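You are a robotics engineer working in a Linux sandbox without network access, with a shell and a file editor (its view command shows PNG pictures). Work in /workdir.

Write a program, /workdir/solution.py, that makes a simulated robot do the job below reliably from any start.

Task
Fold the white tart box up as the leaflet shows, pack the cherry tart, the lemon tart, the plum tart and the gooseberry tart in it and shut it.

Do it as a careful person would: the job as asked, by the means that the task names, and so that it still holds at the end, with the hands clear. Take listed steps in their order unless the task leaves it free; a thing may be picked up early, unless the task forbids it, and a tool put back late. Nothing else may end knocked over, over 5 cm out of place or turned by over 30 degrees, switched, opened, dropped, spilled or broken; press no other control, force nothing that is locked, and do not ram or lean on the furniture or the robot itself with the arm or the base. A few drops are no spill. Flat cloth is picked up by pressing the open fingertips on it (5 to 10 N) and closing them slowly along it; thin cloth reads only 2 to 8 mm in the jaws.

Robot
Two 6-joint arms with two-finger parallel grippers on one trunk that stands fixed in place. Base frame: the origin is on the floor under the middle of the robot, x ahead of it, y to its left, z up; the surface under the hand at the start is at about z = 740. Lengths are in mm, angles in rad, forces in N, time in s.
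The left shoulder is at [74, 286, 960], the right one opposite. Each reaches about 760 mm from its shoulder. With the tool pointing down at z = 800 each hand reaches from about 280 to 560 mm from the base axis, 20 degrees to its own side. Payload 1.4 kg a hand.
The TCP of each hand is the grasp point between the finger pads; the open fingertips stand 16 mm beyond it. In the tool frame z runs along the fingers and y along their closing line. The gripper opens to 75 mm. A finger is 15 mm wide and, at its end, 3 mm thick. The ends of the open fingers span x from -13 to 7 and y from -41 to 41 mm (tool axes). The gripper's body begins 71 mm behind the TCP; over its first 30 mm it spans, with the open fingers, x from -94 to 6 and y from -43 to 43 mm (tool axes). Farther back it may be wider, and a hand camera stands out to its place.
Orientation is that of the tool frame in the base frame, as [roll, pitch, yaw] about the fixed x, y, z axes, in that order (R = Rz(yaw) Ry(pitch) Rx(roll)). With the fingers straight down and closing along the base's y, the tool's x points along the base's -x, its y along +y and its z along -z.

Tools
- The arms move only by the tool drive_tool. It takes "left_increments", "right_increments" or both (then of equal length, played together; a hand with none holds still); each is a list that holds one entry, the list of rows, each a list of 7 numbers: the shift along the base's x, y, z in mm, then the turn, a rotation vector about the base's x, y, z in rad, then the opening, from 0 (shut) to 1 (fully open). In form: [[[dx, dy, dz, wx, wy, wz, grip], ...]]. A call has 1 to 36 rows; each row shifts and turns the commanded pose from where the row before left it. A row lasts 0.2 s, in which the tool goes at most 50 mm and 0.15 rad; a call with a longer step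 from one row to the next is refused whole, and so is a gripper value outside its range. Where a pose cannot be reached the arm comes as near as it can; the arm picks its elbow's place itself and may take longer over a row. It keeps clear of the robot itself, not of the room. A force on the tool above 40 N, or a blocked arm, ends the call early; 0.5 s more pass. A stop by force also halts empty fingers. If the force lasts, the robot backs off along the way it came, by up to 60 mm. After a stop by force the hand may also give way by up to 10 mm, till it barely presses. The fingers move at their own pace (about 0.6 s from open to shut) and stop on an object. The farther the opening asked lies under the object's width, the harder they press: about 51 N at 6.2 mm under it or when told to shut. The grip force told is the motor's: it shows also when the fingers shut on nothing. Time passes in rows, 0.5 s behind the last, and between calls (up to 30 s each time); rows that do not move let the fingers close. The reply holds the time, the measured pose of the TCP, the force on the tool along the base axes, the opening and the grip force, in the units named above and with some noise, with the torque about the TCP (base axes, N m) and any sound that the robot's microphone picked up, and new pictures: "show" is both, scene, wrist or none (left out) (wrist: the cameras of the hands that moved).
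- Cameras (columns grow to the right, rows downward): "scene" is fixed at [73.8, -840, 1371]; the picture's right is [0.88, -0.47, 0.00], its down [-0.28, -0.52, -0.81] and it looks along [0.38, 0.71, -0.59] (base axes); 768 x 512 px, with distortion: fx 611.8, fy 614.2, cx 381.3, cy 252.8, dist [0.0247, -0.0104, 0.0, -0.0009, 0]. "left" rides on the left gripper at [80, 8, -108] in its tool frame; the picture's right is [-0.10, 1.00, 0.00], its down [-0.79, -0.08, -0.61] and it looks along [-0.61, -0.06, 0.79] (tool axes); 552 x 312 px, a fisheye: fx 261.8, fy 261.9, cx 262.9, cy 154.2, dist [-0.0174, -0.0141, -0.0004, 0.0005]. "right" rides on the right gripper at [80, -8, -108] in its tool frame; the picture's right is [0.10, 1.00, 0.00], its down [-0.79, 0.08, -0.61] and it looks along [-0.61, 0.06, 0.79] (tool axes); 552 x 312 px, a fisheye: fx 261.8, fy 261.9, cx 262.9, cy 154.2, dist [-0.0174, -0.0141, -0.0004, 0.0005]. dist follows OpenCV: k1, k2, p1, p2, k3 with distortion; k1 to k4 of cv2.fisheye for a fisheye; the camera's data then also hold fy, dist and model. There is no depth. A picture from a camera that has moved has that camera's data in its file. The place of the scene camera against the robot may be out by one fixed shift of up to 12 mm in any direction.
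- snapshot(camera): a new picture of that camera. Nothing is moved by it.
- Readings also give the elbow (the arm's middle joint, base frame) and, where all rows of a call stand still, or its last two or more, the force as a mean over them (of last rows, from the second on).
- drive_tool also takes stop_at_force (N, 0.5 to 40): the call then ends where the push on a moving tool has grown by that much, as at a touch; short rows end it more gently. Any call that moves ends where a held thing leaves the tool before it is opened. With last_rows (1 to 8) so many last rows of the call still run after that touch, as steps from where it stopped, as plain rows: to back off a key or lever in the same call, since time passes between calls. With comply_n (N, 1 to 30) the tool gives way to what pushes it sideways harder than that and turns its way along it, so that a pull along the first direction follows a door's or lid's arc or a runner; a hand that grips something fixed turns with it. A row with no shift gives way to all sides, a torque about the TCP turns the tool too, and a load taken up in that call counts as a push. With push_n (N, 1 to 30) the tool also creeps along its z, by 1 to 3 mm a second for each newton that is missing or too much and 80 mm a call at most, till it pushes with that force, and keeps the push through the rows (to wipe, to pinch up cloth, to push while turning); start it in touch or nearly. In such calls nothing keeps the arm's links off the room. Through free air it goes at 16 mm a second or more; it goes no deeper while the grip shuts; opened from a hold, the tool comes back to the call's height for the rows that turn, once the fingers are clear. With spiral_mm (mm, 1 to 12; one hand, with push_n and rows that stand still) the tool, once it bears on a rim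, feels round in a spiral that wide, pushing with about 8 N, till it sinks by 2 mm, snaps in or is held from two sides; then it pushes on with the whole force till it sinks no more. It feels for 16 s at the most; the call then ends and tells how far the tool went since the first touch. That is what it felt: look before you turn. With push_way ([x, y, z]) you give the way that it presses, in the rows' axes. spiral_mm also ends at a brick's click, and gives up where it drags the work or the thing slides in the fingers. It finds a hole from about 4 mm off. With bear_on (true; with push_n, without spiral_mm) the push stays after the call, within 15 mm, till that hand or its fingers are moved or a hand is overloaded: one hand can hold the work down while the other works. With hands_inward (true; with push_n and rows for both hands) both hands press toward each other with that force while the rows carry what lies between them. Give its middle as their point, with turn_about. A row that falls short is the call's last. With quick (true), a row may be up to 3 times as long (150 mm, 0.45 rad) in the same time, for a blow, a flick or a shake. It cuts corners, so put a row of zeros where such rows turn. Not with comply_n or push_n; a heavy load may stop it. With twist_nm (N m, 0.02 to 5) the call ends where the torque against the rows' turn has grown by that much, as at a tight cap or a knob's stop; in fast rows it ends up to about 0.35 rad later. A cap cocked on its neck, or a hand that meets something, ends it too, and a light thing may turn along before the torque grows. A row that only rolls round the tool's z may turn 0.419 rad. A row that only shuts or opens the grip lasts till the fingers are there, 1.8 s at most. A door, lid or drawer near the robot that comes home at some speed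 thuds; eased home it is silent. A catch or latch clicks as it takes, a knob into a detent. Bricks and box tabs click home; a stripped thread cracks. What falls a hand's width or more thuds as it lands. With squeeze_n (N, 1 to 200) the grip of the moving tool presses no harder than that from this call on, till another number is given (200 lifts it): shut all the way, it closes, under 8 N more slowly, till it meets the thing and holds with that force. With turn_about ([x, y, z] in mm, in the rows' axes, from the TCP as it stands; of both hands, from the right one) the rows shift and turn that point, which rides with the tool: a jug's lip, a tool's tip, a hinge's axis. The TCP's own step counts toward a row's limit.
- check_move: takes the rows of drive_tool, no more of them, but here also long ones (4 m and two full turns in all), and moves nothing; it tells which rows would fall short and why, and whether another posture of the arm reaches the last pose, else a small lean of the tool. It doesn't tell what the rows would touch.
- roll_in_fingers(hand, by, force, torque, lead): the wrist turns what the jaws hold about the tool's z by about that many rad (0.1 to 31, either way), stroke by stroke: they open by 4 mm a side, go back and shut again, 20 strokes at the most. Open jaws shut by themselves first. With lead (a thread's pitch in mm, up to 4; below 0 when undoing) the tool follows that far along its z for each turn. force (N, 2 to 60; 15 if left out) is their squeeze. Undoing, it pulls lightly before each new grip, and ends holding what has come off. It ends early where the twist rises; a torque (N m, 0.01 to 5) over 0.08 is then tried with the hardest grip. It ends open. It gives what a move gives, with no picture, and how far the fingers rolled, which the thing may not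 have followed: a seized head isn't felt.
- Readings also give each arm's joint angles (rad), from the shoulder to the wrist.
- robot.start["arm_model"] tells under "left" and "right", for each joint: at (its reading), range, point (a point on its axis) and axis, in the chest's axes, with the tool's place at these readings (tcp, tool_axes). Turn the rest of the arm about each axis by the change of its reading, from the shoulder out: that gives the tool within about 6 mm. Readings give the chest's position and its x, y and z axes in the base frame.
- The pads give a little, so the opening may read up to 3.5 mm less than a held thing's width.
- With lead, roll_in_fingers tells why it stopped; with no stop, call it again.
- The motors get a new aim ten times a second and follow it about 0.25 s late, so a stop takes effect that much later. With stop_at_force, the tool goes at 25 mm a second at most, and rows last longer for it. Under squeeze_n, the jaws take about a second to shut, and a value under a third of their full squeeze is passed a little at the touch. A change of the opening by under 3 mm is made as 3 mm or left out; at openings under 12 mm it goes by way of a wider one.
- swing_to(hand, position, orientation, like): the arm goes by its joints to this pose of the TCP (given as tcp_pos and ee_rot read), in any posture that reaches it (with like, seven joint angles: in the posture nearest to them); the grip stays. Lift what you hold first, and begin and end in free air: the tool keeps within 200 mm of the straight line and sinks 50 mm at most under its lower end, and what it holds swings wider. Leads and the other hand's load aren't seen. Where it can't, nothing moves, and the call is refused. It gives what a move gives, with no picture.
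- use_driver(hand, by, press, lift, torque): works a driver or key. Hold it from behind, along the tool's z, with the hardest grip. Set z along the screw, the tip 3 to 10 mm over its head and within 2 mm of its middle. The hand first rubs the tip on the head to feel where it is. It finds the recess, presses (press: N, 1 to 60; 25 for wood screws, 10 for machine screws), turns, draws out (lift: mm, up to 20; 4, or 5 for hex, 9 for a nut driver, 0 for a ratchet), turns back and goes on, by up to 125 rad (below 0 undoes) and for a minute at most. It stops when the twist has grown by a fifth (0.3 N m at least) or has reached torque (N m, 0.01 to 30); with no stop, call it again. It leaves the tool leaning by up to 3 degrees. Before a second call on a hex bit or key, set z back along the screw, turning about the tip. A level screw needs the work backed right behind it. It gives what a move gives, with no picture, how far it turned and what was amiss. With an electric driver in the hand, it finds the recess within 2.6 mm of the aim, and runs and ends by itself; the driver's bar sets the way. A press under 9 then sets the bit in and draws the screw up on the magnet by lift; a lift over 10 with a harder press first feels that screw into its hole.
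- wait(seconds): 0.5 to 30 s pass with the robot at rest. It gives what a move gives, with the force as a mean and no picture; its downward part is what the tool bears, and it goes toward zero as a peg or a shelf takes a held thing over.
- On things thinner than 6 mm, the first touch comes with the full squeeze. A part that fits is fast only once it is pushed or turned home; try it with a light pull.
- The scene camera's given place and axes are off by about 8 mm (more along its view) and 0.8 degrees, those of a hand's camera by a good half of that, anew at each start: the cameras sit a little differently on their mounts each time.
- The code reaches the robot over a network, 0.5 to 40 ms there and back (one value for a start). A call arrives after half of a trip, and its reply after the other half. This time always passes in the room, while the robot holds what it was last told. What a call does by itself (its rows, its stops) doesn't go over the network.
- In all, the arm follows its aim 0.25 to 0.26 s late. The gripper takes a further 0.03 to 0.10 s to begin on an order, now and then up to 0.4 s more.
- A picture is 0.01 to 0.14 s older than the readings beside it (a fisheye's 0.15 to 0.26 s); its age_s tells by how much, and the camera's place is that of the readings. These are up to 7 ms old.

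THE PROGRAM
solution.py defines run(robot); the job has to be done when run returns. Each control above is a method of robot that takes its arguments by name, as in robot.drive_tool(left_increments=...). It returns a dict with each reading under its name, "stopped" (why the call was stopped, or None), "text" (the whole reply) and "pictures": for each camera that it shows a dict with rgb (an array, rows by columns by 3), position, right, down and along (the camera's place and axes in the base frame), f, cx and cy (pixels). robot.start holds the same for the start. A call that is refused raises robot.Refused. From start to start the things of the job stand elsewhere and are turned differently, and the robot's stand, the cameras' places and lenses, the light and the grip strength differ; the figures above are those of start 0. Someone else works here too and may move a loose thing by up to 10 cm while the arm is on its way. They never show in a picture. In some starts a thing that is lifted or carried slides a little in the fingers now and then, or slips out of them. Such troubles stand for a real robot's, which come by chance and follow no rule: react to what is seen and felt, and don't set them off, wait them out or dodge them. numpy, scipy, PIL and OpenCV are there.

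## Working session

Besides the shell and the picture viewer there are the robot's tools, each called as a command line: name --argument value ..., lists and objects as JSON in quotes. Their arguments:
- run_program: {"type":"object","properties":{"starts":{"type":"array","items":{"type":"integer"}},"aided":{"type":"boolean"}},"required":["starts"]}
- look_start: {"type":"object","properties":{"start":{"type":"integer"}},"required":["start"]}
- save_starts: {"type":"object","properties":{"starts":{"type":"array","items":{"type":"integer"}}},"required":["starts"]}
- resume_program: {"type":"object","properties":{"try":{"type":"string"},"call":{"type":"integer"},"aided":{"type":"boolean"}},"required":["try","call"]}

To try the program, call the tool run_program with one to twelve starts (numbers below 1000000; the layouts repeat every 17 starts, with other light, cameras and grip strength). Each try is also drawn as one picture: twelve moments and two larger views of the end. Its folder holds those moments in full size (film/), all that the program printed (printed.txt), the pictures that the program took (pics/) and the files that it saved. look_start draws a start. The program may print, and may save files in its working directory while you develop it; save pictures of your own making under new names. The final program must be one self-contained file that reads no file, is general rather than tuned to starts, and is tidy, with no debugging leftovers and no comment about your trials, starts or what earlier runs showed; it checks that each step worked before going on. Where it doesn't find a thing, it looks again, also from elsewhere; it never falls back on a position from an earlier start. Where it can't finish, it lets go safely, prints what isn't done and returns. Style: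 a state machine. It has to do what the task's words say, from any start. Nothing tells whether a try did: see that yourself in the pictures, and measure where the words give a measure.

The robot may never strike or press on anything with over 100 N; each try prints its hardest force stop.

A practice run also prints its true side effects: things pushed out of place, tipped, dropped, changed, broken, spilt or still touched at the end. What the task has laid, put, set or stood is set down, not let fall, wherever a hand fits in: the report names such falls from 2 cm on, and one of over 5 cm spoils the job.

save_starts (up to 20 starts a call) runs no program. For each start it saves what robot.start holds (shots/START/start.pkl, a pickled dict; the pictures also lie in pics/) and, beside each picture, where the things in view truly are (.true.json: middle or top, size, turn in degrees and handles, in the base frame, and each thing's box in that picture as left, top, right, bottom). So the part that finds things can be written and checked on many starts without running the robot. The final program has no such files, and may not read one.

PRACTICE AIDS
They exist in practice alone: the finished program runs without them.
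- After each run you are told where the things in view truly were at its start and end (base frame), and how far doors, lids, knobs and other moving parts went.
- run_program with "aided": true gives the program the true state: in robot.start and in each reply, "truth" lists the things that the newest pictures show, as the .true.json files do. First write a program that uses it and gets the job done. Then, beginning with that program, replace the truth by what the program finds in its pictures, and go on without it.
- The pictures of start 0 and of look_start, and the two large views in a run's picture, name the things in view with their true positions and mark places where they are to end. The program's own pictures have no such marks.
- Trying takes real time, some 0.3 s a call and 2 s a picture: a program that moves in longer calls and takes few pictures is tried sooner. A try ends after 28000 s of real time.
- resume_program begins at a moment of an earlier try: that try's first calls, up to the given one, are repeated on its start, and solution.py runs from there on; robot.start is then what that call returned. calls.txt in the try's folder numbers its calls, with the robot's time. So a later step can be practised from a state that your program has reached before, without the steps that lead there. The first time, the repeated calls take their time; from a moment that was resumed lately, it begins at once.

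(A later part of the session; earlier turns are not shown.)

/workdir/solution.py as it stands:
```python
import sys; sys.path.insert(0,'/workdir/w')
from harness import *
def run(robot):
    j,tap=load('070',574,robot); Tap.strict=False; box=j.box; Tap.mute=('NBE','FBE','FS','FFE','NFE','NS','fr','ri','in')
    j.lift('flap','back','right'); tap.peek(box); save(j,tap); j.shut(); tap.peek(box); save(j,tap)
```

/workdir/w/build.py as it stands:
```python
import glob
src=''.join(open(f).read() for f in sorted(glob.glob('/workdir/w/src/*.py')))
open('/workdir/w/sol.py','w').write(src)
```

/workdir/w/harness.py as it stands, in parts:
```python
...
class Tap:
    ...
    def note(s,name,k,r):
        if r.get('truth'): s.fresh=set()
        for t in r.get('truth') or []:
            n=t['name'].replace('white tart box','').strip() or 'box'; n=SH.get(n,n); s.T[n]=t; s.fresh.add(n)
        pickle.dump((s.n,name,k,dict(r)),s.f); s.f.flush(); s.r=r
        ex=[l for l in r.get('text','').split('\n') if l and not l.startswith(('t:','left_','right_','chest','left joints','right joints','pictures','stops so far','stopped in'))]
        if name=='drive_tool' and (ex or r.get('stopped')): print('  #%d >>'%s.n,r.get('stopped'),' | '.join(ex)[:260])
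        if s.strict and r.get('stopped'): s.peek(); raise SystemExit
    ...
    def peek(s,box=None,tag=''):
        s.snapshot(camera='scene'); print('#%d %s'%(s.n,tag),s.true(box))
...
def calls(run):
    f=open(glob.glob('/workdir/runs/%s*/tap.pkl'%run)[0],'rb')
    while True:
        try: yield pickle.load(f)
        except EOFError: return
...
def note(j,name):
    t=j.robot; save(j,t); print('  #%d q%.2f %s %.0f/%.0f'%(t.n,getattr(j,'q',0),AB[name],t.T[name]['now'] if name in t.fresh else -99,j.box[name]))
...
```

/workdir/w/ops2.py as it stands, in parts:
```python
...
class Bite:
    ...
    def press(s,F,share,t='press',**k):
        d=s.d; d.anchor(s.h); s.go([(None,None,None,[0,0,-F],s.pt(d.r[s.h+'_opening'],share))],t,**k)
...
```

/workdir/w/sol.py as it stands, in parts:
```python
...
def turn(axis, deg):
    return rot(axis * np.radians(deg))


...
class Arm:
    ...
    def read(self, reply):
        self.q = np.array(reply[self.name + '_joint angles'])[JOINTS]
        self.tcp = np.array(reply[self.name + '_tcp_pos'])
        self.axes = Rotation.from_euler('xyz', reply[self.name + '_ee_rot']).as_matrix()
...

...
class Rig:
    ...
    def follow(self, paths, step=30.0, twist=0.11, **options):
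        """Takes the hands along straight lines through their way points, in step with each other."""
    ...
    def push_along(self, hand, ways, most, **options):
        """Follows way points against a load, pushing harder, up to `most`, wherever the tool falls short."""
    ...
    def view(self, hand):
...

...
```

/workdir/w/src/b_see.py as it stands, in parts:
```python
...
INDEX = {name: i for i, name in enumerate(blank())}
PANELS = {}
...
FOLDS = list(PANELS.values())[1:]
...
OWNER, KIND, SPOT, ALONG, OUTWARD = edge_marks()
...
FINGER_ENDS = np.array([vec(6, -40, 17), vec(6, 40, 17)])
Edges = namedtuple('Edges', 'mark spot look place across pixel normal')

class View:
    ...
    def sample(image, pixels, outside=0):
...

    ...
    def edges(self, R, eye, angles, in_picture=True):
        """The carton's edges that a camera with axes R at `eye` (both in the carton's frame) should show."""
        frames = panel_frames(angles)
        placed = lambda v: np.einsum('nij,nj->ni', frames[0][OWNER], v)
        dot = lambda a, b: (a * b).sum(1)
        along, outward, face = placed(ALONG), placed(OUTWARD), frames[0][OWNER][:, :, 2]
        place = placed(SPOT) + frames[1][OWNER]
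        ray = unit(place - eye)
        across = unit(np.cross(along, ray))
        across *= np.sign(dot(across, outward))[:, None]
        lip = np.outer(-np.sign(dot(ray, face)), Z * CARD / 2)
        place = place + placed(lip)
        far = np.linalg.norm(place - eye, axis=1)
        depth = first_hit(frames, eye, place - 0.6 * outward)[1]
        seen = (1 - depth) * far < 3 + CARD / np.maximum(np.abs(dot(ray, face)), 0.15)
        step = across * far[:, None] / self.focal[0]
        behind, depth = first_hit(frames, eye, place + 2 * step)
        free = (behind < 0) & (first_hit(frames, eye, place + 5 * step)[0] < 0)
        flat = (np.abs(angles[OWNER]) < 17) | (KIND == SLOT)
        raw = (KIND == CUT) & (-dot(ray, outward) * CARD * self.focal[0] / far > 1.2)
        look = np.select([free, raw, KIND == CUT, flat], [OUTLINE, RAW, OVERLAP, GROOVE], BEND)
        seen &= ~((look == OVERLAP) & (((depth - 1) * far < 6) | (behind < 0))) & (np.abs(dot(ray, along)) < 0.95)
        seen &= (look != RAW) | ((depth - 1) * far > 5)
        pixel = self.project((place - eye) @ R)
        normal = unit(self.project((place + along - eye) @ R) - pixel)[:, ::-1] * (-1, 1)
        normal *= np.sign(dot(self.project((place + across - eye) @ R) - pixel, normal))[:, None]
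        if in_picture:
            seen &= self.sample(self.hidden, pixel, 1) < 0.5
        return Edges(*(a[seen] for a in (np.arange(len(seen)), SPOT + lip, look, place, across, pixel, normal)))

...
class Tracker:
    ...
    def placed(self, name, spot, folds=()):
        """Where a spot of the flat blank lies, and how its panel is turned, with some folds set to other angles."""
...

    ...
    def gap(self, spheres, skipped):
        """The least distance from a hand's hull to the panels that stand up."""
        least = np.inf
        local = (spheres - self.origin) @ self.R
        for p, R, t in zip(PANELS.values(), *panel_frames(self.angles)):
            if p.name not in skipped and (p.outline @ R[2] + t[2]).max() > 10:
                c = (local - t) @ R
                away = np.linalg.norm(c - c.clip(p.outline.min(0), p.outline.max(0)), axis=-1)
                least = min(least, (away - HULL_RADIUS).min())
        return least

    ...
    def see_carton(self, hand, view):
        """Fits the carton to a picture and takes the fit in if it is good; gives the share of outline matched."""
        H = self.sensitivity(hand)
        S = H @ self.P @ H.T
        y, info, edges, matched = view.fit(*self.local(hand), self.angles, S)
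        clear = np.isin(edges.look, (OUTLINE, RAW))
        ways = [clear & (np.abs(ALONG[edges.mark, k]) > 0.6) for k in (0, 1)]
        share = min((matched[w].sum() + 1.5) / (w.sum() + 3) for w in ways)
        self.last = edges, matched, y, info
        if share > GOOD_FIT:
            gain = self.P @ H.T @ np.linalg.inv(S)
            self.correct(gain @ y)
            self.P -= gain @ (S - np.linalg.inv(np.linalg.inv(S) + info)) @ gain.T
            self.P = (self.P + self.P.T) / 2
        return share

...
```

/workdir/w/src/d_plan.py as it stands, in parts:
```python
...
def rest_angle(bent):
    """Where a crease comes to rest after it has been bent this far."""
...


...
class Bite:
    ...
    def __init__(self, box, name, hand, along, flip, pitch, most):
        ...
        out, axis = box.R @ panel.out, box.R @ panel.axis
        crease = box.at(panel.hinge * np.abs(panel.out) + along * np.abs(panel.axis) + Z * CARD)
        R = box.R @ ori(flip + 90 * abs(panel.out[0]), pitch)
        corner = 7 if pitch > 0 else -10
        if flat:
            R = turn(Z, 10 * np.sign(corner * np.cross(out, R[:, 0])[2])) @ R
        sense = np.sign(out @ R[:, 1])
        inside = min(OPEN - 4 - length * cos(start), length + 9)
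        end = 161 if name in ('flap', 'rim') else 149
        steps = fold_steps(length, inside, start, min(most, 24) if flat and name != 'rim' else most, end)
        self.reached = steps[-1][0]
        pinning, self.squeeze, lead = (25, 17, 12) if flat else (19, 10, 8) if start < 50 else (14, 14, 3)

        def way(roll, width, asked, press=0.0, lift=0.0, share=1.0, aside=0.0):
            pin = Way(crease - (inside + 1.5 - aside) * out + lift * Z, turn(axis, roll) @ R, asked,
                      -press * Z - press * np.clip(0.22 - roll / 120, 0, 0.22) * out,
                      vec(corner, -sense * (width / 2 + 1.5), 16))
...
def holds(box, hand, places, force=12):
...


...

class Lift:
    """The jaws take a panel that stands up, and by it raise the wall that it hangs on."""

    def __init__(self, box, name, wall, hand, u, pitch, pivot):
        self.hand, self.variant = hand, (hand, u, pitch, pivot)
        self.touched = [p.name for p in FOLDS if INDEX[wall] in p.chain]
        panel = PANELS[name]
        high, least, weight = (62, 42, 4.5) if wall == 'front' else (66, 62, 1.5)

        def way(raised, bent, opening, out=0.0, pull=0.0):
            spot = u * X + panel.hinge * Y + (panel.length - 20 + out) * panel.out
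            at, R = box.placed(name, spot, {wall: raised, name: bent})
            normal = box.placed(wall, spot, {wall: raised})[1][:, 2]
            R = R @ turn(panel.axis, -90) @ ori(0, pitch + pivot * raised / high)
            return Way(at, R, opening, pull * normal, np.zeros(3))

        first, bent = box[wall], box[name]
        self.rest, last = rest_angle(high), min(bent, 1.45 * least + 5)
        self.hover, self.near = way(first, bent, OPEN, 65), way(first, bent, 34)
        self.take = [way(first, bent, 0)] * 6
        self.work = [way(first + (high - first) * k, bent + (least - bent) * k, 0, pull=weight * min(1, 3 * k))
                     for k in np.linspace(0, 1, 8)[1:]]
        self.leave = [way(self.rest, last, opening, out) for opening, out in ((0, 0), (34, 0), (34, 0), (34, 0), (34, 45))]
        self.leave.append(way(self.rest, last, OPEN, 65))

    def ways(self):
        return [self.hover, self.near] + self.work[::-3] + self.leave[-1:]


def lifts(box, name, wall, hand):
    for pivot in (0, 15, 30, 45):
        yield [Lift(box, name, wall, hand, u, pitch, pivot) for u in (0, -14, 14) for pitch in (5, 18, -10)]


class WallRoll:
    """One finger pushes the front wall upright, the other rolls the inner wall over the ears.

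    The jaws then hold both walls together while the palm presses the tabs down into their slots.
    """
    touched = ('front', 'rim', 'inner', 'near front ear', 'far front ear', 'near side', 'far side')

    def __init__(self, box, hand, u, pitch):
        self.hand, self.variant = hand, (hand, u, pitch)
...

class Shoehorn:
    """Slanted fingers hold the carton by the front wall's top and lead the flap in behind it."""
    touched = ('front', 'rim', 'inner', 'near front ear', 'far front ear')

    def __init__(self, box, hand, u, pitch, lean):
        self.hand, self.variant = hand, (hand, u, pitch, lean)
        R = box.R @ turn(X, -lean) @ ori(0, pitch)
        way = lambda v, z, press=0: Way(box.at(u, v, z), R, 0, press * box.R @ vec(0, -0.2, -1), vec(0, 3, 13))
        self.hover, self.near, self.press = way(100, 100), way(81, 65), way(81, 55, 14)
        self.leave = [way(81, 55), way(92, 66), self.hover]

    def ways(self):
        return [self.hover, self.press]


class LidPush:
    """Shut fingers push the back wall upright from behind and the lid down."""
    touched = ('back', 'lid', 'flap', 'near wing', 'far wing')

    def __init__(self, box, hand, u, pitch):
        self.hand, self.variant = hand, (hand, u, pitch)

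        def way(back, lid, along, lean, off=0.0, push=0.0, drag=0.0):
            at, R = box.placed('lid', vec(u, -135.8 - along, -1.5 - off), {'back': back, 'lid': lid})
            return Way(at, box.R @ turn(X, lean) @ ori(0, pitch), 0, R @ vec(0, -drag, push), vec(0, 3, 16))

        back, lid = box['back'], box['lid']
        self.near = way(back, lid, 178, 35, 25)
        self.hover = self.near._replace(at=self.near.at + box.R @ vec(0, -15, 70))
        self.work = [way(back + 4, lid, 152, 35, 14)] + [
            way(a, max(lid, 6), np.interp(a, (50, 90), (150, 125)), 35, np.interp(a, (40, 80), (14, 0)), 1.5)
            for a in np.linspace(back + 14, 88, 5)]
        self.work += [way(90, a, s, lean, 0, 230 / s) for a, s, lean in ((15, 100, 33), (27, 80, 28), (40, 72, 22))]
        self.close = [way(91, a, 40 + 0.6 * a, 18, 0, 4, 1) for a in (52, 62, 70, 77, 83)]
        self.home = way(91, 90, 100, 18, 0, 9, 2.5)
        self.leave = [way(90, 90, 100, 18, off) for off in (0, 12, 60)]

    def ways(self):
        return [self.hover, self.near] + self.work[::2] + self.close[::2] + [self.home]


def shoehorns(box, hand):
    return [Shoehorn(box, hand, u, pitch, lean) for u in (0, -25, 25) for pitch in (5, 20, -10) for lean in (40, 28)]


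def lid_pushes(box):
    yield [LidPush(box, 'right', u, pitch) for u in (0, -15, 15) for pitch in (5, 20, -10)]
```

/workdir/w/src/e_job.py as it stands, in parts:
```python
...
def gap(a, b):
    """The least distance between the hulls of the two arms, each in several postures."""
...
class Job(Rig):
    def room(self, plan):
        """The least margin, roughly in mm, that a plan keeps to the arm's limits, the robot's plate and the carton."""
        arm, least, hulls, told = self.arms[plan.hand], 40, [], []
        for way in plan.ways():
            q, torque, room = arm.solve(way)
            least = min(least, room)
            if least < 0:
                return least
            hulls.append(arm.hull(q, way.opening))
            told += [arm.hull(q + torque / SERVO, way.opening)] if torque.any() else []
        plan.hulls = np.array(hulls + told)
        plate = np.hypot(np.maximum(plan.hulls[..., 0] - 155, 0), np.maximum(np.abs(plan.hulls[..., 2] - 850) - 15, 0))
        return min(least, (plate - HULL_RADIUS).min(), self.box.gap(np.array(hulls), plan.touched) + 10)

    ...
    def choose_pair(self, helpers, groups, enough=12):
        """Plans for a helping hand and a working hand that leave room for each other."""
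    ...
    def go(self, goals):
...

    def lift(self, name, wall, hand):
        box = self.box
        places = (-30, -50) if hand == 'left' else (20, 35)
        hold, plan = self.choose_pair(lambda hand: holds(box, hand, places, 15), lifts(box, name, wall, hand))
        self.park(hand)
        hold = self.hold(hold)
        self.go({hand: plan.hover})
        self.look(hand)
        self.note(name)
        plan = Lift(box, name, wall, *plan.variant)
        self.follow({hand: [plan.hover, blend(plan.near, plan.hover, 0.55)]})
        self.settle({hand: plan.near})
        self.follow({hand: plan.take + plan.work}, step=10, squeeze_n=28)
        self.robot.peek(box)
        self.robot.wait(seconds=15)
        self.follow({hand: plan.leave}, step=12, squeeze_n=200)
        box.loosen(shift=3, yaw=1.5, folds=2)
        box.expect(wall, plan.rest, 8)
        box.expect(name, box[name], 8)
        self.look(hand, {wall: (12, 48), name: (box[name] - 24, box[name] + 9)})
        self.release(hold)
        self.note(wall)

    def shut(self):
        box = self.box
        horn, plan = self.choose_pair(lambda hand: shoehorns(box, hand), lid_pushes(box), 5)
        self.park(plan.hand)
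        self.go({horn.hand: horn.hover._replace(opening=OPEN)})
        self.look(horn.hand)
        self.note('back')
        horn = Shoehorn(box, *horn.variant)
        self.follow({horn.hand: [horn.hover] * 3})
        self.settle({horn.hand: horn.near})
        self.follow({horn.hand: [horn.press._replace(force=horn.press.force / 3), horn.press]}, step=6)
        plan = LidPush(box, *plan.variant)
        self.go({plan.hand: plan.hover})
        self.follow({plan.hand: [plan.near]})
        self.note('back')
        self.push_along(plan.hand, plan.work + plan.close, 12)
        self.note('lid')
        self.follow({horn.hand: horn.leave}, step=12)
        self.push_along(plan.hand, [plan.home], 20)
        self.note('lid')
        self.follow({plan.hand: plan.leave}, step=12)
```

resume_program --try "070_start14" --call 574 --aided true

```text
start 14: the program ran to its end; ended at 1434 s after 80 calls; force stops 0; side effects: none; picture: runs/071_start14/film.png
truly, at the start (base frame, mm): white tart box middle [415.0, 49.0, 741.0], turned 170.0 degrees; cherry tart middle [439.0, 442.0, 750.0], turned 147.0 degrees; white tart box inside top [414.0, 47.0, 743.0], turned 170.0 degrees; lemon tart middle [543.0, 374.0, 750.0], turned -117.0 degrees; plum tart middle [332.0, -359.0, 750.0], turned -134.0 degrees; gooseberry tart middle [640.0, -308.0, 750.0], turned 64.0 degrees; white tart box right front ear middle [330.0, 179.0, 741.0], turned to -0.0 degrees (shut 90.0, open 0.0); white tart box wall top middle [440.0, 187.0, 741.0], turned to -0.0 degrees (shut 90.0, open 0.0); white tart box front wall middle [435.0, 159.0, 741.0], turned to -0.0 degrees (shut 90.0, open 0.0); white tart box inner wall middle [445.0, 215.0, 741.0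], turned to -0.0 degrees (shut 90.0, open 0.0); white tart box right lid wing middle [279.0, -153.0, 741.0], turned to 0.0 degrees (shut 90.0, open 0.0); white tart box right side middle [309.0, 68.0, 741.0], turned to -0.0 degrees (shut 90.0, open 0.0); white tart box right back ear middle [289.0, -42.0, 741.0], turned to 0.0 degrees (shut 90.0, open 0.0); white tart box lid middle [375.0, -167.0, 741.0], turned to 0.0 degrees (shut 90.0, open 0.0); white tart box back wall middle [394.0, -62.0, 741.0], turned to -0.0 degrees (shut 90.0, open 0.0); white tart box lid flap middle [356.0, -268.0, 741.0], turned to 0.0 degrees (shut 90.0, open 0.0)
truly, at the end (base frame, mm): white tart box middle [411.0, 297.0, 741.0], turned 179.0 degrees; cherry tart middle [439.0, 442.0, 750.0], turned 147.0 degrees; white tart box inside top [410.0, 295.0, 743.0], turned 179.0 degrees; lemon tart middle [543.0, 374.0, 750.0], turned -117.0 degrees; plum tart middle [332.0, -359.0, 750.0], turned -134.0 degrees; gooseberry tart middle [640.0, -308.0, 750.0], turned 64.0 degrees; white tart box lid middle [407.0, 113.0, 825.0], turned to 30.3 degrees (shut 90.0, open 0.0); white tart box lid flap middle [406.0, 82.0, 899.0], turned to 100.9 degrees (shut 90.0, open 0.0); white tart box right lid wing middle [324.0, 127.0, 839.0], turned to 72.3 degrees (shut 90.0, open 0.0); white tart box left lid wing middle [486.0, 125.0, 840.0], turned to 85.5 degrees (shut 90.0, open 0.0); white tart box right back ear middle [355.0, 210.0, 768.0], turned to 81.6 degrees (shut 90.0, open 0.0); white tart box back wall middle [408.0, 186.0, 751.0], turned to 21.9 degrees (shut 90.0, open 0.0); white tart box left back ear middle [462.0, 212.0, 768.0], turned to 89.3 degrees (shut 90.0, open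 0.0); white tart box right side middle [328.0, 298.0, 767.0], turned to 88.5 degrees (shut 90.0, open 0.0); white tart box left side middle [492.0, 295.0, 767.0], turned to 88.9 degrees (shut 90.0, open 0.0); white tart box wall top middle [412.0, 380.0, 793.0], turned to 80.2 degrees (shut 90.0, open 0.0)
truly, parts that move: white tart box right front ear turns from 90 (shut) to 0 (open) degrees: -0 at the start, -0 to 89.7 on the way, 89.6 at the end; white tart box wall top turns from 90 (shut) to 0 (open) degrees: -0 at the start, -0 to 80.4 on the way, 80.2 at the end; white tart box front wall turns from 90 (shut) to 0 (open) degrees: -0 at the start, -0 to 89.6 on the way, 89.5 at the end; white tart box inner wall turns from 90 (shut) to 0 (open) degrees: -0 at the start, -0 to 98.9 on the way, 98.9 at the end; white tart box right lid wing turns from 90 (shut) to 0 (open) degrees: 0 at the start, 0 to 124.2 on the way, 72.3 at the end; white tart box right side turns from 90 (shut) to 0 (open) degrees: -0 at the start, -0 to 88.8 on the way, 88.5 at the end; white tart box right back ear turns from 90 (shut) to 0 (open) degrees: 0 at the start, 0 to 89.9 on the way, 81.6 at the end; white tart box lid turns from 90 (shut) to 0 (open) degrees: 0 at the start, -1.3 to 70.2 on the way, 30.3 at the end
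pair 22 ('left', 20, -35, 5, -28, 15) ('right', 14, 18, 30)
  #587 q0.73 fl 104/104
#591  [386, 42] y-15 est [384, 37] y-16.0 li=12/1 fl=59/104 NW=?/75 FW=86/87
  #595 q0.71 ba -99/22
#596  [386, 42] y-15 est [383, 37] y-15.8 ba=?/22 fl=93/92 NW=?/75 FW=86/88
pair 37 ('left', -25, 5, 28) ('right', 15, 5)
  #603 q0.33 ba 22/22
  #612 q0.33 ba -99/22
[-1.3  0.9  0.4] [0. 0. 0.] w0 g42 #614  [387, 47] y-15 fl=93 NW=72 FW=86
[-3.2 -2.9 -1.3] [-0.1  1.2  1.1] w0 g42 #616  [388, 49] y-14 fl=93 NW=72 FW=86
[-0.4 -2.8 -4. ] [-0.4 -0.3  1.1] w0 g42 #619  [388, 50] y-14 tilt1 li=4 fl=93 NW=72 FW=86
[1.5 1.3 4.1] [-0.3 -0.1 -0.2] w0 g42 #621  [396, 89] y-14 tilt5 li=4 fl=93 NW=72 FW=86
[1.6 1.7 2.1] [-0.3 -0.5  0.6] w0 g42 #623  [405, 129] y-14 tilt7 ba=41 li=4 fl=93 FW=86
[0.9 2.4 1.8] [-0.2 -0.4  0.5] w0 g42 #625  [416, 171] y-13 tilt6 ba=41 li=4 fl=93 NW=72 FW=86
[-0.9 -1.1  0.3] [-0.1  0.7 -0. ] w0 g42 #627  [423, 205] y-13 ba=43 li=4 fl=93 NW=72 FW=86
[ 0.7 -0.3  1.7] [-0.2  0.7 -0.4] w0 g42 #629  [422, 208] y-11 ba=43 li=5 fl=93 NW=72 FW=86
[0.5 3.1 2.4] [-0.2  0.2 -0.6] w0 g42 #631  [421, 210] y-10 ba=45 li=6 fl=93 NW=72 FW=86
[-0.1 -2.  -3.9] [-0.3  1.2 -0.9] w0 g42 #633  [420, 212] y-9 ba=50 li=8 fl=93 NW=72 FW=86
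[ 4.8 -0.4 10.2] [-1.3  3.8 -8.5] w0 g42 #637  [413, 224] y-7 tilt19 ba=29 li=54 fl=93 NW=72 FW=86
[5.1 2.1 8.1] [-0.2  1.7 -2.8] w0 g42 #641  [411, 224] y-6 tilt28 ba=28 li=65 fl=93 NW=72 FW=86
[ 2.1  2.  -1.7] [ 0.1  0.6 -1.3] w0 g41 #643  [409, 225] y-5 tilt28 ba=28 li=67 fl=93 NW=72 FW=86
[  1.7  -5.1 -13.6] [ 1.1  3.2 -8.4] w0 g42 #647  [408, 226] y-4 tilt28 ba=28 li=70 fl=93 NW=72 FW=86
  #647 q0.33 li 70/-0
[ 3.7  8.4 21.9] [-0.2  0.3 -2.3] w0 g42 #652  [411, 295] y-1 ba=20 li=30 fl=101 NW=72 FW=86
  #652 q0.33 li 30/-0
#654  [411, 295] y-1 est [383, 37] y-15.8 ba=22/22 li=30/-0 fl=101/92 NW=72/75 FW=86/88
```

```bash
cd /workdir/w; python t11.py 071 603; cp m.png m1.png; python t11.py 069 371; python - <<'E'
import cv2,numpy as np
cv2.imwrite('m.png',np.vstack([cv2.imread('m1.png'),cv2.imread('m.png')]))
E
```

```text
603 q0.32 ri 80/80.2 fr 90/89.5 NFE 90/89.6 in 99/98.9 FFE 90/89.6 NS 89/88.7 FS 89/88.9 NBE 90/89.6 FBE 89/89.4 fl 93/93.0 ba 22/22.5 [(128, 0.49), (12, 0.84), (19, 0.45), (122, 0.64), (24, 0.51)]
371 q0.48 NBE 90/89.9 in 74/73.6 FBE 90/90.2 NS 74/74.1 ri 3/3.3 FS 79/78.7 FFE 91/90.7 NFE 91/90.7 [(90, 0.56), (21, 0.92), (69, 0.29), (21, 0.87), (25, 0.34)]
```

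View /workdir/w/m.png

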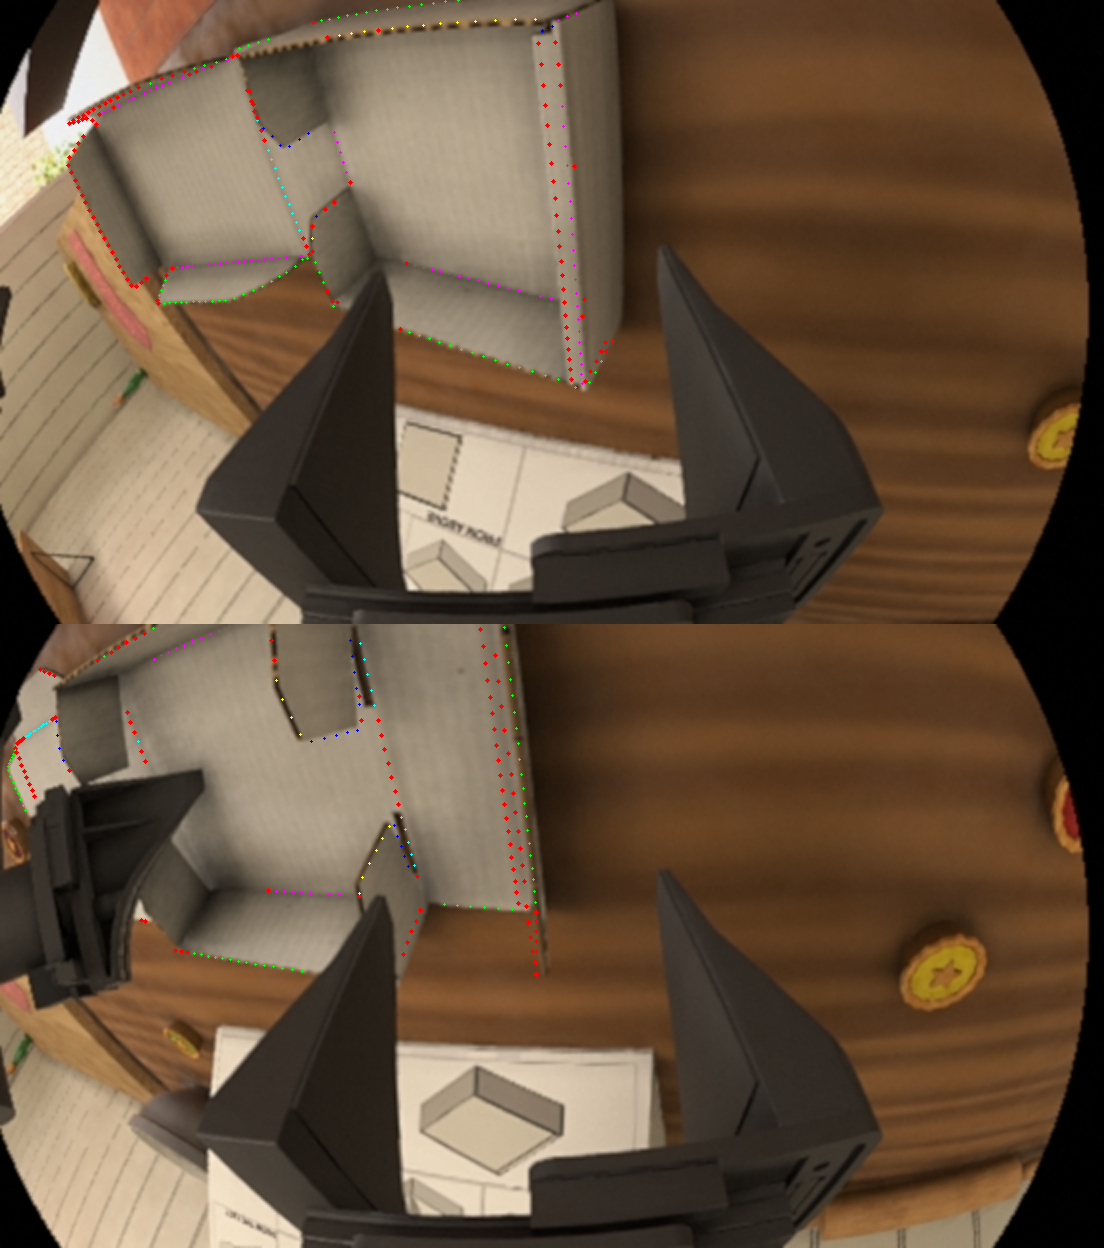

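```bash
cd /workdir; python - <<'E'
p='w/src/d_plan.py'; s=open(p).read()
a=s.index('class Lift:'); b=s.index('class WallRoll:')
s=s[:a]+'''class Lift:
    """The jaws take a panel that stands up, and by it raise the wall that it hangs on."""

    def __init__(self, box, wall, name, hand, along, pitch, pivot, high):
        self.hand, self.variant = hand, (name, hand, along, pitch, pivot, high)
        self.touched = [p.name for p in FOLDS if INDEX[wall] in p.chain]
        panel, first, bent = PANELS[name], box[wall], box[name]
        least, weight = (42, 4.5) if wall == 'front' else (85, 1.8)

        def way(raised, bent, opening, out=0.0, pull=0.0):
            spot = along * np.abs(panel.axis) + panel.hinge * np.abs(panel.out) + (panel.length - 20 + out) * panel.out
            at, R = box.placed(name, spot, {wall: raised, name: bent})
            normal = box.placed(wall, spot, {wall: raised})[1][:, 2]
            R = R @ turn(panel.axis, -90) @ ori(90 * abs(panel.out[0]), pitch + pivot * raised / high)
            return Way(at, R, opening, pull * normal, np.zeros(3))

        self.rest, last = rest_angle(high), min(bent, 1.45 * least + 5)
        self.hover, self.near = way(first, bent, OPEN, 65), way(first, bent, 34)
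        self.take = [way(first, bent, 0)] * 6
        self.work = [way(first + (high - first) * k, bent + (least - bent) * k, 0, pull=weight * min(1, 3 * k))
                     for k in np.linspace(0, 1, 8)[1:]]
        self.leave = [way(raised, (last + least) / 2, 0) for raised in ((high + self.rest) / 2, self.rest - 5)]
        self.leave += [way(self.rest - 5, last, opening, out) for opening, out in [(34, 0)] * 3 + [(34, 45), (OPEN, 65)]]

    def ways(self):
        return [self.hover, self.near] + self.work[::-3] + self.leave[-1:]


def lifts(box, wall):
    if wall == 'front':
        yield [Lift(box, wall, 'inner', 'left', u, pitch, 0, 62) for u in (0, -14, 14) for pitch in (5, 18, -10)]
    else:
        for high in (80, 66, 54):
            yield [Lift(box, wall, name, 'right', -232, pitch, end - pitch, high)
                   for name in ('near wing', 'far wing') for pitch in (5, 20) for end in (35, 52)]


'''+s[b:]
a=s.index('class Shoehorn:'); b=s.index('class LidPush:')
s=s[:a]+'''class Brace:
    """Slanted fingers sit astride the front wall's outer top edge, and keep the carton from sliding or tipping."""
    touched = ('front', 'rim', 'inner', 'near front ear', 'far front ear')

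    def __init__(self, box, hand, u, pitch):
        self.hand, self.variant = hand, (hand, u, pitch)
        R = box.R @ turn(X, -42) @ ori(0, pitch)
        way = lambda v, z, press=0: Way(box.at(u, v, z), R, 13, -press * Z, vec(7 if pitch > 0 else -10, -6.5, 16))
        self.hover, self.near = way(110, 100)._replace(opening=OPEN), way(92, 58)
        self.press = [way(78, 58), way(79, 54, 4), way(79, 54, 14)]
        self.leave = [way(80, 54), way(92, 66), self.hover]

    def ways(self):
        return [self.hover, self.press[-1]]


'''+s[b:]
a=s.index('def shoehorns'); b=s.index('def lid_pushes')
s=s[:a]+'''def braces(box, hand):
    return [Brace(box, hand, u, pitch) for u in (0, -15, 15) for pitch in (5, 20, -10)]


'''+s[b:]
open(p,'w').write(s)

p='w/src/e_job.py'; s=open(p).read()
s=s.replace('''    def lift(self, name, wall, hand):
        box = self.box
        places = (-30, -50) if hand == 'left' else (20, 35)
        hold, plan = self.choose_pair(lambda hand: holds(box, hand, places, 15), lifts(box, name, wall, hand))
''','''    def lift(self, wall):
        box = self.box
        places = (-30, -50) if wall == 'front' else (20, 35)
        hold, plan = self.choose_pair(lambda hand: holds(box, hand, places, 15), lifts(box, wall))
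        name, hand = plan.variant[:2]
''').replace("plan = Lift(box, name, wall, *plan.variant)","plan = Lift(box, wall, *plan.variant)")
s=s.replace("shoehorns(box, hand)","braces(box, hand)").replace("Shoehorn(box","Brace(box").replace("self.go({horn.hand: horn.hover._replace(opening=OPEN)})","self.go({horn.hand: horn.hover})")
s=s.replace("self.follow({horn.hand: [horn.hover] * 3})","self.follow({horn.hand: [horn.hover._replace(opening=horn.near.opening)] * 3})")
s=s.replace("self.follow({horn.hand: [horn.press._replace(force=horn.press.force / 3), horn.press]}, step=6)","self.follow({horn.hand: horn.press}, step=6)\n        self.robot.peek(box)")
s=s.replace("horn","brace")
open(p,'w').write(s)

p='w/src/b_see.py'; s=open(p).read()
s=s.replace("Edges = namedtuple('Edges', 'mark spot look place across pixel normal')","Edges = namedtuple('Edges', 'mark spot look place across pixel normal facing')")
s=s.replace("(np.arange(len(seen)), SPOT + lip, look, place, across, pixel, normal)))","(np.arange(len(seen)), SPOT + lip, look, place, across, pixel, normal,\n                                         np.abs(dot(ray, face)))))")
s=s.replace('''        ways = [clear & (np.abs(ALONG[edges.mark, k]) > 0.6) for k in (0, 1)]
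        share = min((matched[w].sum() + 1.5) / (w.sum() + 3) for w in ways)
''','''        blurred = (edges.facing < 0.15) | (view.sample(view.card, edges.pixel + 4 * edges.normal) > 0.5)
        counted = np.where(blurred, 0.25 + 0.75 * matched, 1)
        ways = [clear & (np.abs(ALONG[edges.mark, k]) > 0.6) for k in (0, 1)]
        share = min((matched[w].sum() + 1.5) / (counted[w].sum() + 3) for w in ways)
''')
open(p,'w').write(s)
E
sed -i "s/j.lift('flap','back','right')/j.lift('back')/" solution.py; python w/dry2.py | grep -v "^\[" | tail -30; cd w; python t11.py 071 603;python t11.py 069 371 380 391
```

```text
Traceback (most recent call last):
  File "/workdir/w/dry2.py", line 39, in <module>
    try: solution.run(f)
         ~~~~~~~~~~~~^^^
  File "/workdir/solution.py", line 4, in run
    j,tap=load('070',574,robot); Tap.strict=False; box=j.box; Tap.mute=('NBE','FBE','FS','FFE','NFE','NS','fr','ri','in')
          ~~~~^^^^^^^^^^^^^^^^^
  File "/workdir/w/harness.py", line 41, in load
    job=pickle.load(open(glob.glob('/workdir/runs/%s*/ck_%d.pkl'%(run,n))[0],'rb')); job.robot=Tap(robot,n)
TypeError: Edges.__new__() missing 1 required positional argument: 'facing'
Traceback (most recent call last):
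  File "/workdir/w/t11.py", line 4, in <module>
    j=pickle.load(open(glob.glob('/workdir/runs/%s*/ck_%d.pkl'%(run,n))[0],'rb')); h,p=next(iter(C[n]['pictures'].items())); v=View(p)
TypeError: Edges.__new__() missing 1 required positional argument: 'facing'
Traceback (most recent call last):
  File "/workdir/w/t11.py", line 4, in <module>
    j=pickle.load(open(glob.glob('/workdir/runs/%s*/ck_%d.pkl'%(run,n))[0],'rb')); h,p=next(iter(C[n]['pictures'].items())); v=View(p)
TypeError: Edges.__new__() missing 1 required positional argument: 'facing'
```

```bash
cd /workdir; echo "sol.Edges.__new__.__defaults__=(None,)" >> w/harness.py; python w/dry2.py | grep -v "^\[" | tail -30; cd w; python t11.py 071 603 | cut -c1-12;python t11.py 069 371 380 391 | cut -c1-12
```

```text
pair 31 ('left', 20, 0, 20, -15, 15) ('far wing', 'right', -232, 5, 47, 54)
  #585 q0.83 FW -99/87
#589  [415, 47] y-10 est [383, 36] y-16.0 fl=0/104 NW=0/75 FW=?/87
  #592 q0.83 ba -0/25
#593  [415, 47] y-10 est [383, 36] y-16.0 ba=-0/25 fl=0/104 NW=0/75 FW=?/87
pair 30 ('left', -15, 20) ('right', 0, 5)
  #599 q0.83 ba -0/25
#603  [415, 47] y-10 est [383, 36] y-16.0 ba=-0/25 fl=0/104 NW=0/75 FW=?/87
  #607 q0.83 ba -0/25
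  #642 q0.83 li 0/1
  #647 q0.83 li 0/1
#649  [415, 47] y-10 est [383, 36] y-16.0 ba=-0/25 fl=0/104 NW=0/75 FW=?/87
14 dry done 55 calls 296 rows 1 s
603 q0.42 ri
371 q0.66 NBTraceback (most recent call last):
  File "/workdir/w/t11.py", line 4, in <module>
    j=pickle.load(open(glob.glob('/workdir/runs/%s*/ck_%d.pkl'%(run,n))[0],'rb')); h,p=next(iter(C[n]['pictures'].items())); v=View(p)
                                                                                                 ~^^^
KeyError: 380
```

resume_program --try "070_start14" --call 574 --aided true

```text
start 14: the program ran to its end; ended at 1436 s after 85 calls; force stops 0; side effects: gk carton lid is still touched; picture: runs/072_start14/film.png
truly, at the start (base frame, mm): white tart box middle [415.0, 49.0, 741.0], turned 170.0 degrees; cherry tart middle [439.0, 442.0, 750.0], turned 147.0 degrees; white tart box inside top [414.0, 47.0, 743.0], turned 170.0 degrees; lemon tart middle [543.0, 374.0, 750.0], turned -117.0 degrees; plum tart middle [332.0, -359.0, 750.0], turned -134.0 degrees; gooseberry tart middle [640.0, -308.0, 750.0], turned 64.0 degrees; white tart box right front ear middle [330.0, 179.0, 741.0], turned to -0.0 degrees (shut 90.0, open 0.0); white tart box wall top middle [440.0, 187.0, 741.0], turned to -0.0 degrees (shut 90.0, open 0.0); white tart box front wall middle [435.0, 159.0, 741.0], turned to -0.0 degrees (shut 90.0, open 0.0); white tart box inner wall middle [445.0, 215.0, 741.0], turned to -0.0 degrees (shut 90.0, open 0.0); white tart box right lid wing middle [279.0, -153.0, 741.0], turned to 0.0 degrees (shut 90.0, open 0.0); white tart box right side middle [309.0, 68.0, 741.0], turned to -0.0 degrees (shut 90.0, open 0.0); white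 tart box right back ear middle [289.0, -42.0, 741.0], turned to 0.0 degrees (shut 90.0, open 0.0); white tart box lid middle [375.0, -167.0, 741.0], turned to 0.0 degrees (shut 90.0, open 0.0); white tart box back wall middle [394.0, -62.0, 741.0], turned to -0.0 degrees (shut 90.0, open 0.0); white tart box lid flap middle [356.0, -268.0, 741.0], turned to 0.0 degrees (shut 90.0, open 0.0)
truly, at the end (base frame, mm): white tart box middle [410.0, 136.0, 742.0], turned 162.0 degrees; cherry tart middle [439.0, 442.0, 750.0], turned 147.0 degrees; white tart box inside top [410.0, 134.0, 743.0], turned 162.0 degrees; lemon tart middle [543.0, 374.0, 750.0], turned -117.0 degrees; plum tart middle [332.0, -359.0, 750.0], turned -134.0 degrees; gooseberry tart middle [640.0, -308.0, 750.0], turned 64.0 degrees; white tart box lid middle [385.0, 57.0, 871.0], turned to 26.6 degrees (shut 90.0, open 0.0); white tart box wall top middle [436.0, 216.0, 793.0], turned to 79.9 degrees (shut 90.0, open 0.0); white tart box right lid wing middle [312.0, 101.0, 870.0], turned to 72.5 degrees (shut 90.0, open 0.0); white tart box inner wall middle [434.0, 212.0, 769.0], turned to 99.2 degrees (shut 90.0, open 0.0); white tart box lid flap middle [396.0, 91.0, 941.0], turned to 104.2 degrees (shut 90.0, open 0.0); white tart box left lid wing middle [466.0, 52.0, 870.0], turned to 86.0 degrees (shut 90.0, open 0.0); white tart box front wall middle [437.0, 219.0, 767.0], turned to 89.5 degrees (shut 90.0, open 0.0); white tart box back wall middle [382.0, 47.0, 766.0], turned to 75.2 degrees (shut 90.0, open 0.0); white tart box right back ear middle [334.0, 73.0, 768.0], turned to 90.5 degrees (shut 90.0, open 0.0); white tart box right side middle [332.0, 161.0, 767.0], turned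 to 88.5 degrees (shut 90.0, open 0.0)
truly, parts that move: white tart box right front ear turns from 90 (shut) to 0 (open) degrees: -0 at the start, -0 to 89.7 on the way, 89.7 at the end; white tart box wall top turns from 90 (shut) to 0 (open) degrees: -0 at the start, -0 to 80.3 on the way, 79.9 at the end; white tart box front wall turns from 90 (shut) to 0 (open) degrees: -0 at the start, -0 to 89.6 on the way, 89.5 at the end; white tart box inner wall turns from 90 (shut) to 0 (open) degrees: -0 at the start, -0 to 99.2 on the way, 99.2 at the end; white tart box right lid wing turns from 90 (shut) to 0 (open) degrees: 0 at the start, 0 to 73 on the way, 72.5 at the end; white tart box right side turns from 90 (shut) to 0 (open) degrees: -0 at the start, -0 to 88.7 on the way, 88.5 at the end; white tart box right back ear turns from 90 (shut) to 0 (open) degrees: 0 at the start, 0 to 115.8 on the way, 90.5 at the end; white tart box lid turns from 90 (shut) to 0 (open) degrees: 0 at the start, -4.4 to 40.8 on the way, 26.6 at the end
pair 31 ('left', 20, 0, 20, -15, 15) ('far wing', 'right', -232, 5, 47, 54)
  #587 q0.78 FW 86/87
#591  [386, 42] y-15 est [383, 36] y-15.9 li=-4/1 fl=104/104 NW=?/75 FW=85/87
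  #595 q0.66 ba -99/17
#596  [386, 42] y-15 est [382, 36] y-17.0 ba=?/17 li=7/4 fl=104/108 NW=?/76 FW=86/82
pair 30 ('left', -15, 20) ('right', -15, -10)
  #603 q0.25 ba 15/17
#607  [385, 41] y-15 est [382, 36] y-17.0 ba=15/17 li=?/4 fl=104/108 NW=?/76 FW=86/82
  #611 q0.25 ba -99/17
[0.3 2.  0.5] [0. 0. 0.] w0 g43 #613  [385, 41] y-15 li=8 fl=104 NW=72 FW=86
[-0.9 -3.5 -2.9] [-0.  -0.   0.1] w0 g43 #617  [385, 41] y-15 li=11 fl=104 NW=72 FW=86
[0.1 0.2 1.6] [-0.1 -0.3 -0.6] w0 g44 #619  [385, 41] y-15 li=15 fl=104 NW=72 FW=86
[0.9 3.4 2.6] [0.1 0.2 0.1] w0 g43 #622  [385, 41] y-15 li=20 fl=104 NW=72 FW=86
[-0.4 -0.3  1. ] [ 0.1  1.  -0.1] w0 g43 #624  [386, 41] y-15 ba=59 li=24 fl=104 NW=72 FW=86
[-0.6  0.5  0.5] [ 0.1  0.7 -0.1] w0 g43 #626  [386, 41] y-15 ba=74 li=24 fl=104 NW=72 FW=86
[-1.3 -2.2  0.2] [ 0.   1.6 -0.6] w0 g43 #628  [386, 41] y-15 ba=84 li=24 fl=104 NW=72 FW=86
[-0.1 -2.4 -0.9] [-0.   1.3 -0.9] w0 g43 #630  [386, 41] y-15 ba=90 li=27 fl=104 NW=72 FW=86
[-0.7 -2.  -1.7] [ 0.   0.8 -1.5] w0 g44 #632  [386, 41] y-15 ba=90 li=40 fl=104 NW=72 FW=86
[ -0.4   7.3 -11.5] [-1.   5.2 -8.1] w0 g43 #636  [386, 41] y-15 ba=91 li=41 fl=104 NW=72 FW=86
[  0.2  17.8 -18.8] [ -1.5   6.4 -10.1] w0 g43 #640  [386, 42] y-15 ba=91 li=41 fl=104 NW=72 FW=86
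[  0.7  25.6 -26.4] [ -1.6   6.4 -10. ] w0 g44 #644  [386, 42] y-15 ba=91 li=40 fl=104 NW=72 FW=86
[  1.1  31.7 -35.1] [ -1.7   6.4 -10. ] w0 g43 #648  [386, 42] y-15 ba=91 li=40 fl=104 NW=73 FW=86
[  2.1  36.7 -41.9] [ -1.7   6.4 -10. ] w0 g43 #652  [386, 42] y-15 ba=92 li=40 fl=104 NW=73 FW=86
  #652 q0.25 li 40/4
[  7.7  -9.1 -49.4] [ -0.3   4.5 -15.7] w0 g43 #657  [396, 102] y-17 ba=91 li=40 fl=117 NW=73 FW=86
  #657 q0.25 li 40/4
#659  [409, 134] y-18 est [382, 36] y-17.0 ba=75/17 li=27/4 fl=104/108 NW=72/76 FW=86/82
```

```bash
cd /workdir/w; cat mont.py | head -20; ls ../runs/072_start14/pics | grep scene | tail -22 | tr '\n' ' '; python - <<'E'
from harness import *
ims=[r['pictures']['scene']['rgb'][:,:,::-1] for n,name,k,r in calls('072') if name=='snapshot' and k['camera']=='scene' and n in (607,630,632,652)]
ims=[cv2.resize(i[90:380,200:520],None,fx=1.8,fy=1.8,interpolation=cv2.INTER_CUBIC) for i in ims]
cv2.imwrite('m.png',np.vstack([np.hstack(ims[:2]),np.hstack(ims[2:])]))
E
```

```text
import sys
from PIL import Image, ImageDraw
def mont(files,out,cols=2,scale=1.0,size=None):
    ims=[Image.open(f).convert('RGB') for f in files]
    if size is None: size=(int(max(i.width for i in ims)*scale),int(max(i.height for i in ims)*scale))
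    rows=(len(ims)+cols-1)//cols
    W=Image.new('RGB',(size[0]*cols,size[1]*rows))
    for k,(im,f) in enumerate(zip(ims,files)):
        s=min(size[0]/im.width,size[1]/im.height)
        im=im.resize((int(im.width*s),int(im.height*s)),Image.LANCZOS)
        ImageDraw.Draw(im).text((3,3),f.split('/')[-1],fill=(0,255,0))
        W.paste(im,((k%cols)*size[0],(k//cols)*size[1]))
    W.save(out)
if __name__=='__main__':
    mont(sys.argv[3:],'/workdir/w/m.png',int(sys.argv[1]),float(sys.argv[2]))
695_scene.json 695_scene.png 697_scene.json 697_scene.png 699_scene.json 699_scene.png 701_scene.json 701_scene.png 705_scene.json 705_scene.png 709_scene.json 709_scene.png 713_scene.json 713_scene.png 717_scene.json 717_scene.png 721_scene.json 721_scene.png 726_scene.json 726_scene.png 728_scene.json 728_scene.png 
```

View /workdir/w/m.png

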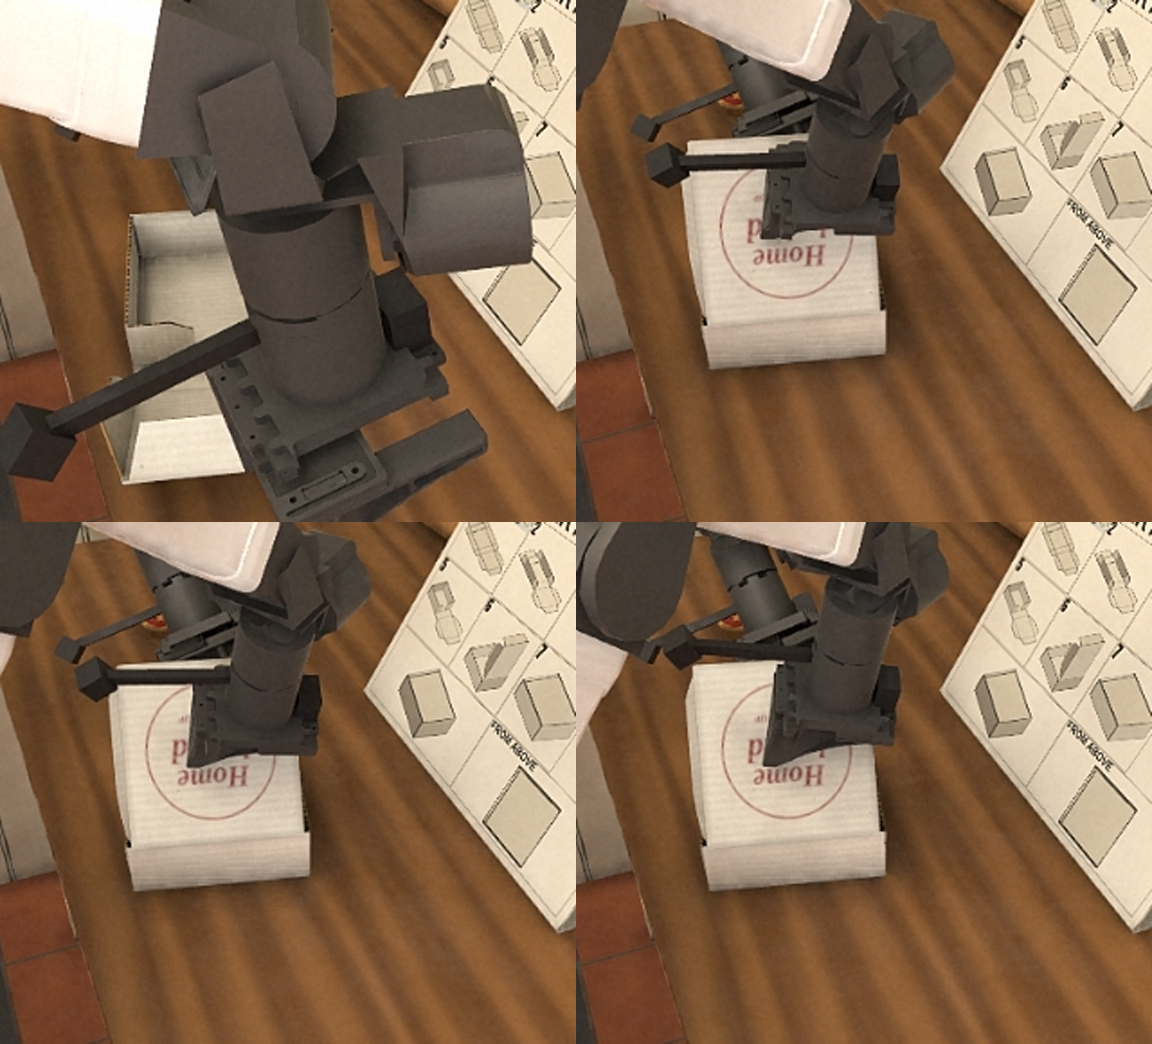

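```bash
cd /workdir; sed -i "s/end = 161 if name in ('flap', 'rim') else 149/end = 149 if 'side' in name else 157 if 'wing' in name else 161/" w/src/d_plan.py
python - <<'E'
p='/workdir/w/src/b_see.py'; s=open(p).read()
s=s.replace("least = min(least, (away - HULL_RADIUS).min())","least = min(least, (away - HULL_RADIUS + 10 * (HULL[:, 5] != 0)).min())")
open(p,'w').write(s)
p='/workdir/w/src/e_job.py'; s=open(p).read()
s=s.replace("self.box.gap(np.array(hulls), plan.touched) + 10)","self.box.gap(np.array(hulls), plan.touched))")
s=s.replace("""        self.push_along(plan.hand, plan.work + plan.close, 12)
""","""        self.push_along(plan.hand, plan.work + plan.close, 9)
""").replace("""        self.follow({brace.hand: brace.leave}, step=12)
        self.push_along(plan.hand, [plan.home], 20)
        self.note('lid')
        self.follow({plan.hand: plan.leave}, step=12)
""","""        self.push_along(plan.hand, [plan.home], 16)
        self.note('lid')
        self.follow({plan.hand: plan.leave}, step=12)
        self.robot.peek(box)
        self.follow({brace.hand: brace.leave}, step=12)
""")
open(p,'w').write(s)
E
sed -i "s/j.lift('back')/j.crease('near wing',85); j.lift('back')/" solution.py; python w/dry2.py | grep -v "^\[" | tail -30
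```

```text
  #577 q0.83 NW 0/75
r -208 0 5 38 plan 157 | th0 r0/24 w30/30 g0 in85 z13 sl0  #584 q0.83 NW 0/81
r -208 0 5 38 plan 156 | th0 r0/24 w30/30 g0 in85 z13 sl0  #591 q0.83 NW 0/81
r -208 0 5 38 plan 156 | th0 r0/24 w30/30 g0 in85 z13 sl0  #598 q0.83 NW 0/81
r -208 0 5 38 plan 156 | th0 r0/24 w30/30 g0 in85 z13 sl0  #605 q0.83 NW 0/81
r -208 0 5 38 plan 156 | th0 r0/24 w30/30 g0 in85 z13 sl0  #612 q0.83 NW 0/81
r -208 0 5 38 plan 156 | th0 r0/24 w30/30 g0 in85 z13 sl0  #619 q0.83 NW 0/81
r -208 0 5 38 plan 156 | th0 r0/24 w30/30 g0 in85 z13 sl0  #626 q0.83 NW 0/81
r -208 0 5 38 plan 156 | th0 r0/24 w30/30 g0 in85 z13 sl0  #633 q0.83 NW 0/81
r -208 0 5 38 plan 156 | th0 r0/24 w30/30 g0 in85 z13 sl0  #640 q0.83 NW 0/81
r -208 0 5 38 plan 156 | th0 r0/24 w30/30 g0 in85 z13 sl0  #647 q0.83 NW 0/81
r -208 0 5 38 plan 156 | th0 r0/24 w30/30 g0 in85 z13 sl0  #654 q0.83 NW 0/81
r -208 0 5 38 plan 156 | th0 r0/24 w30/30 g0 in85 z13 sl0TROUBLE the near wing does not stand up
14 dry done 74 calls 667 rows 1 s
```

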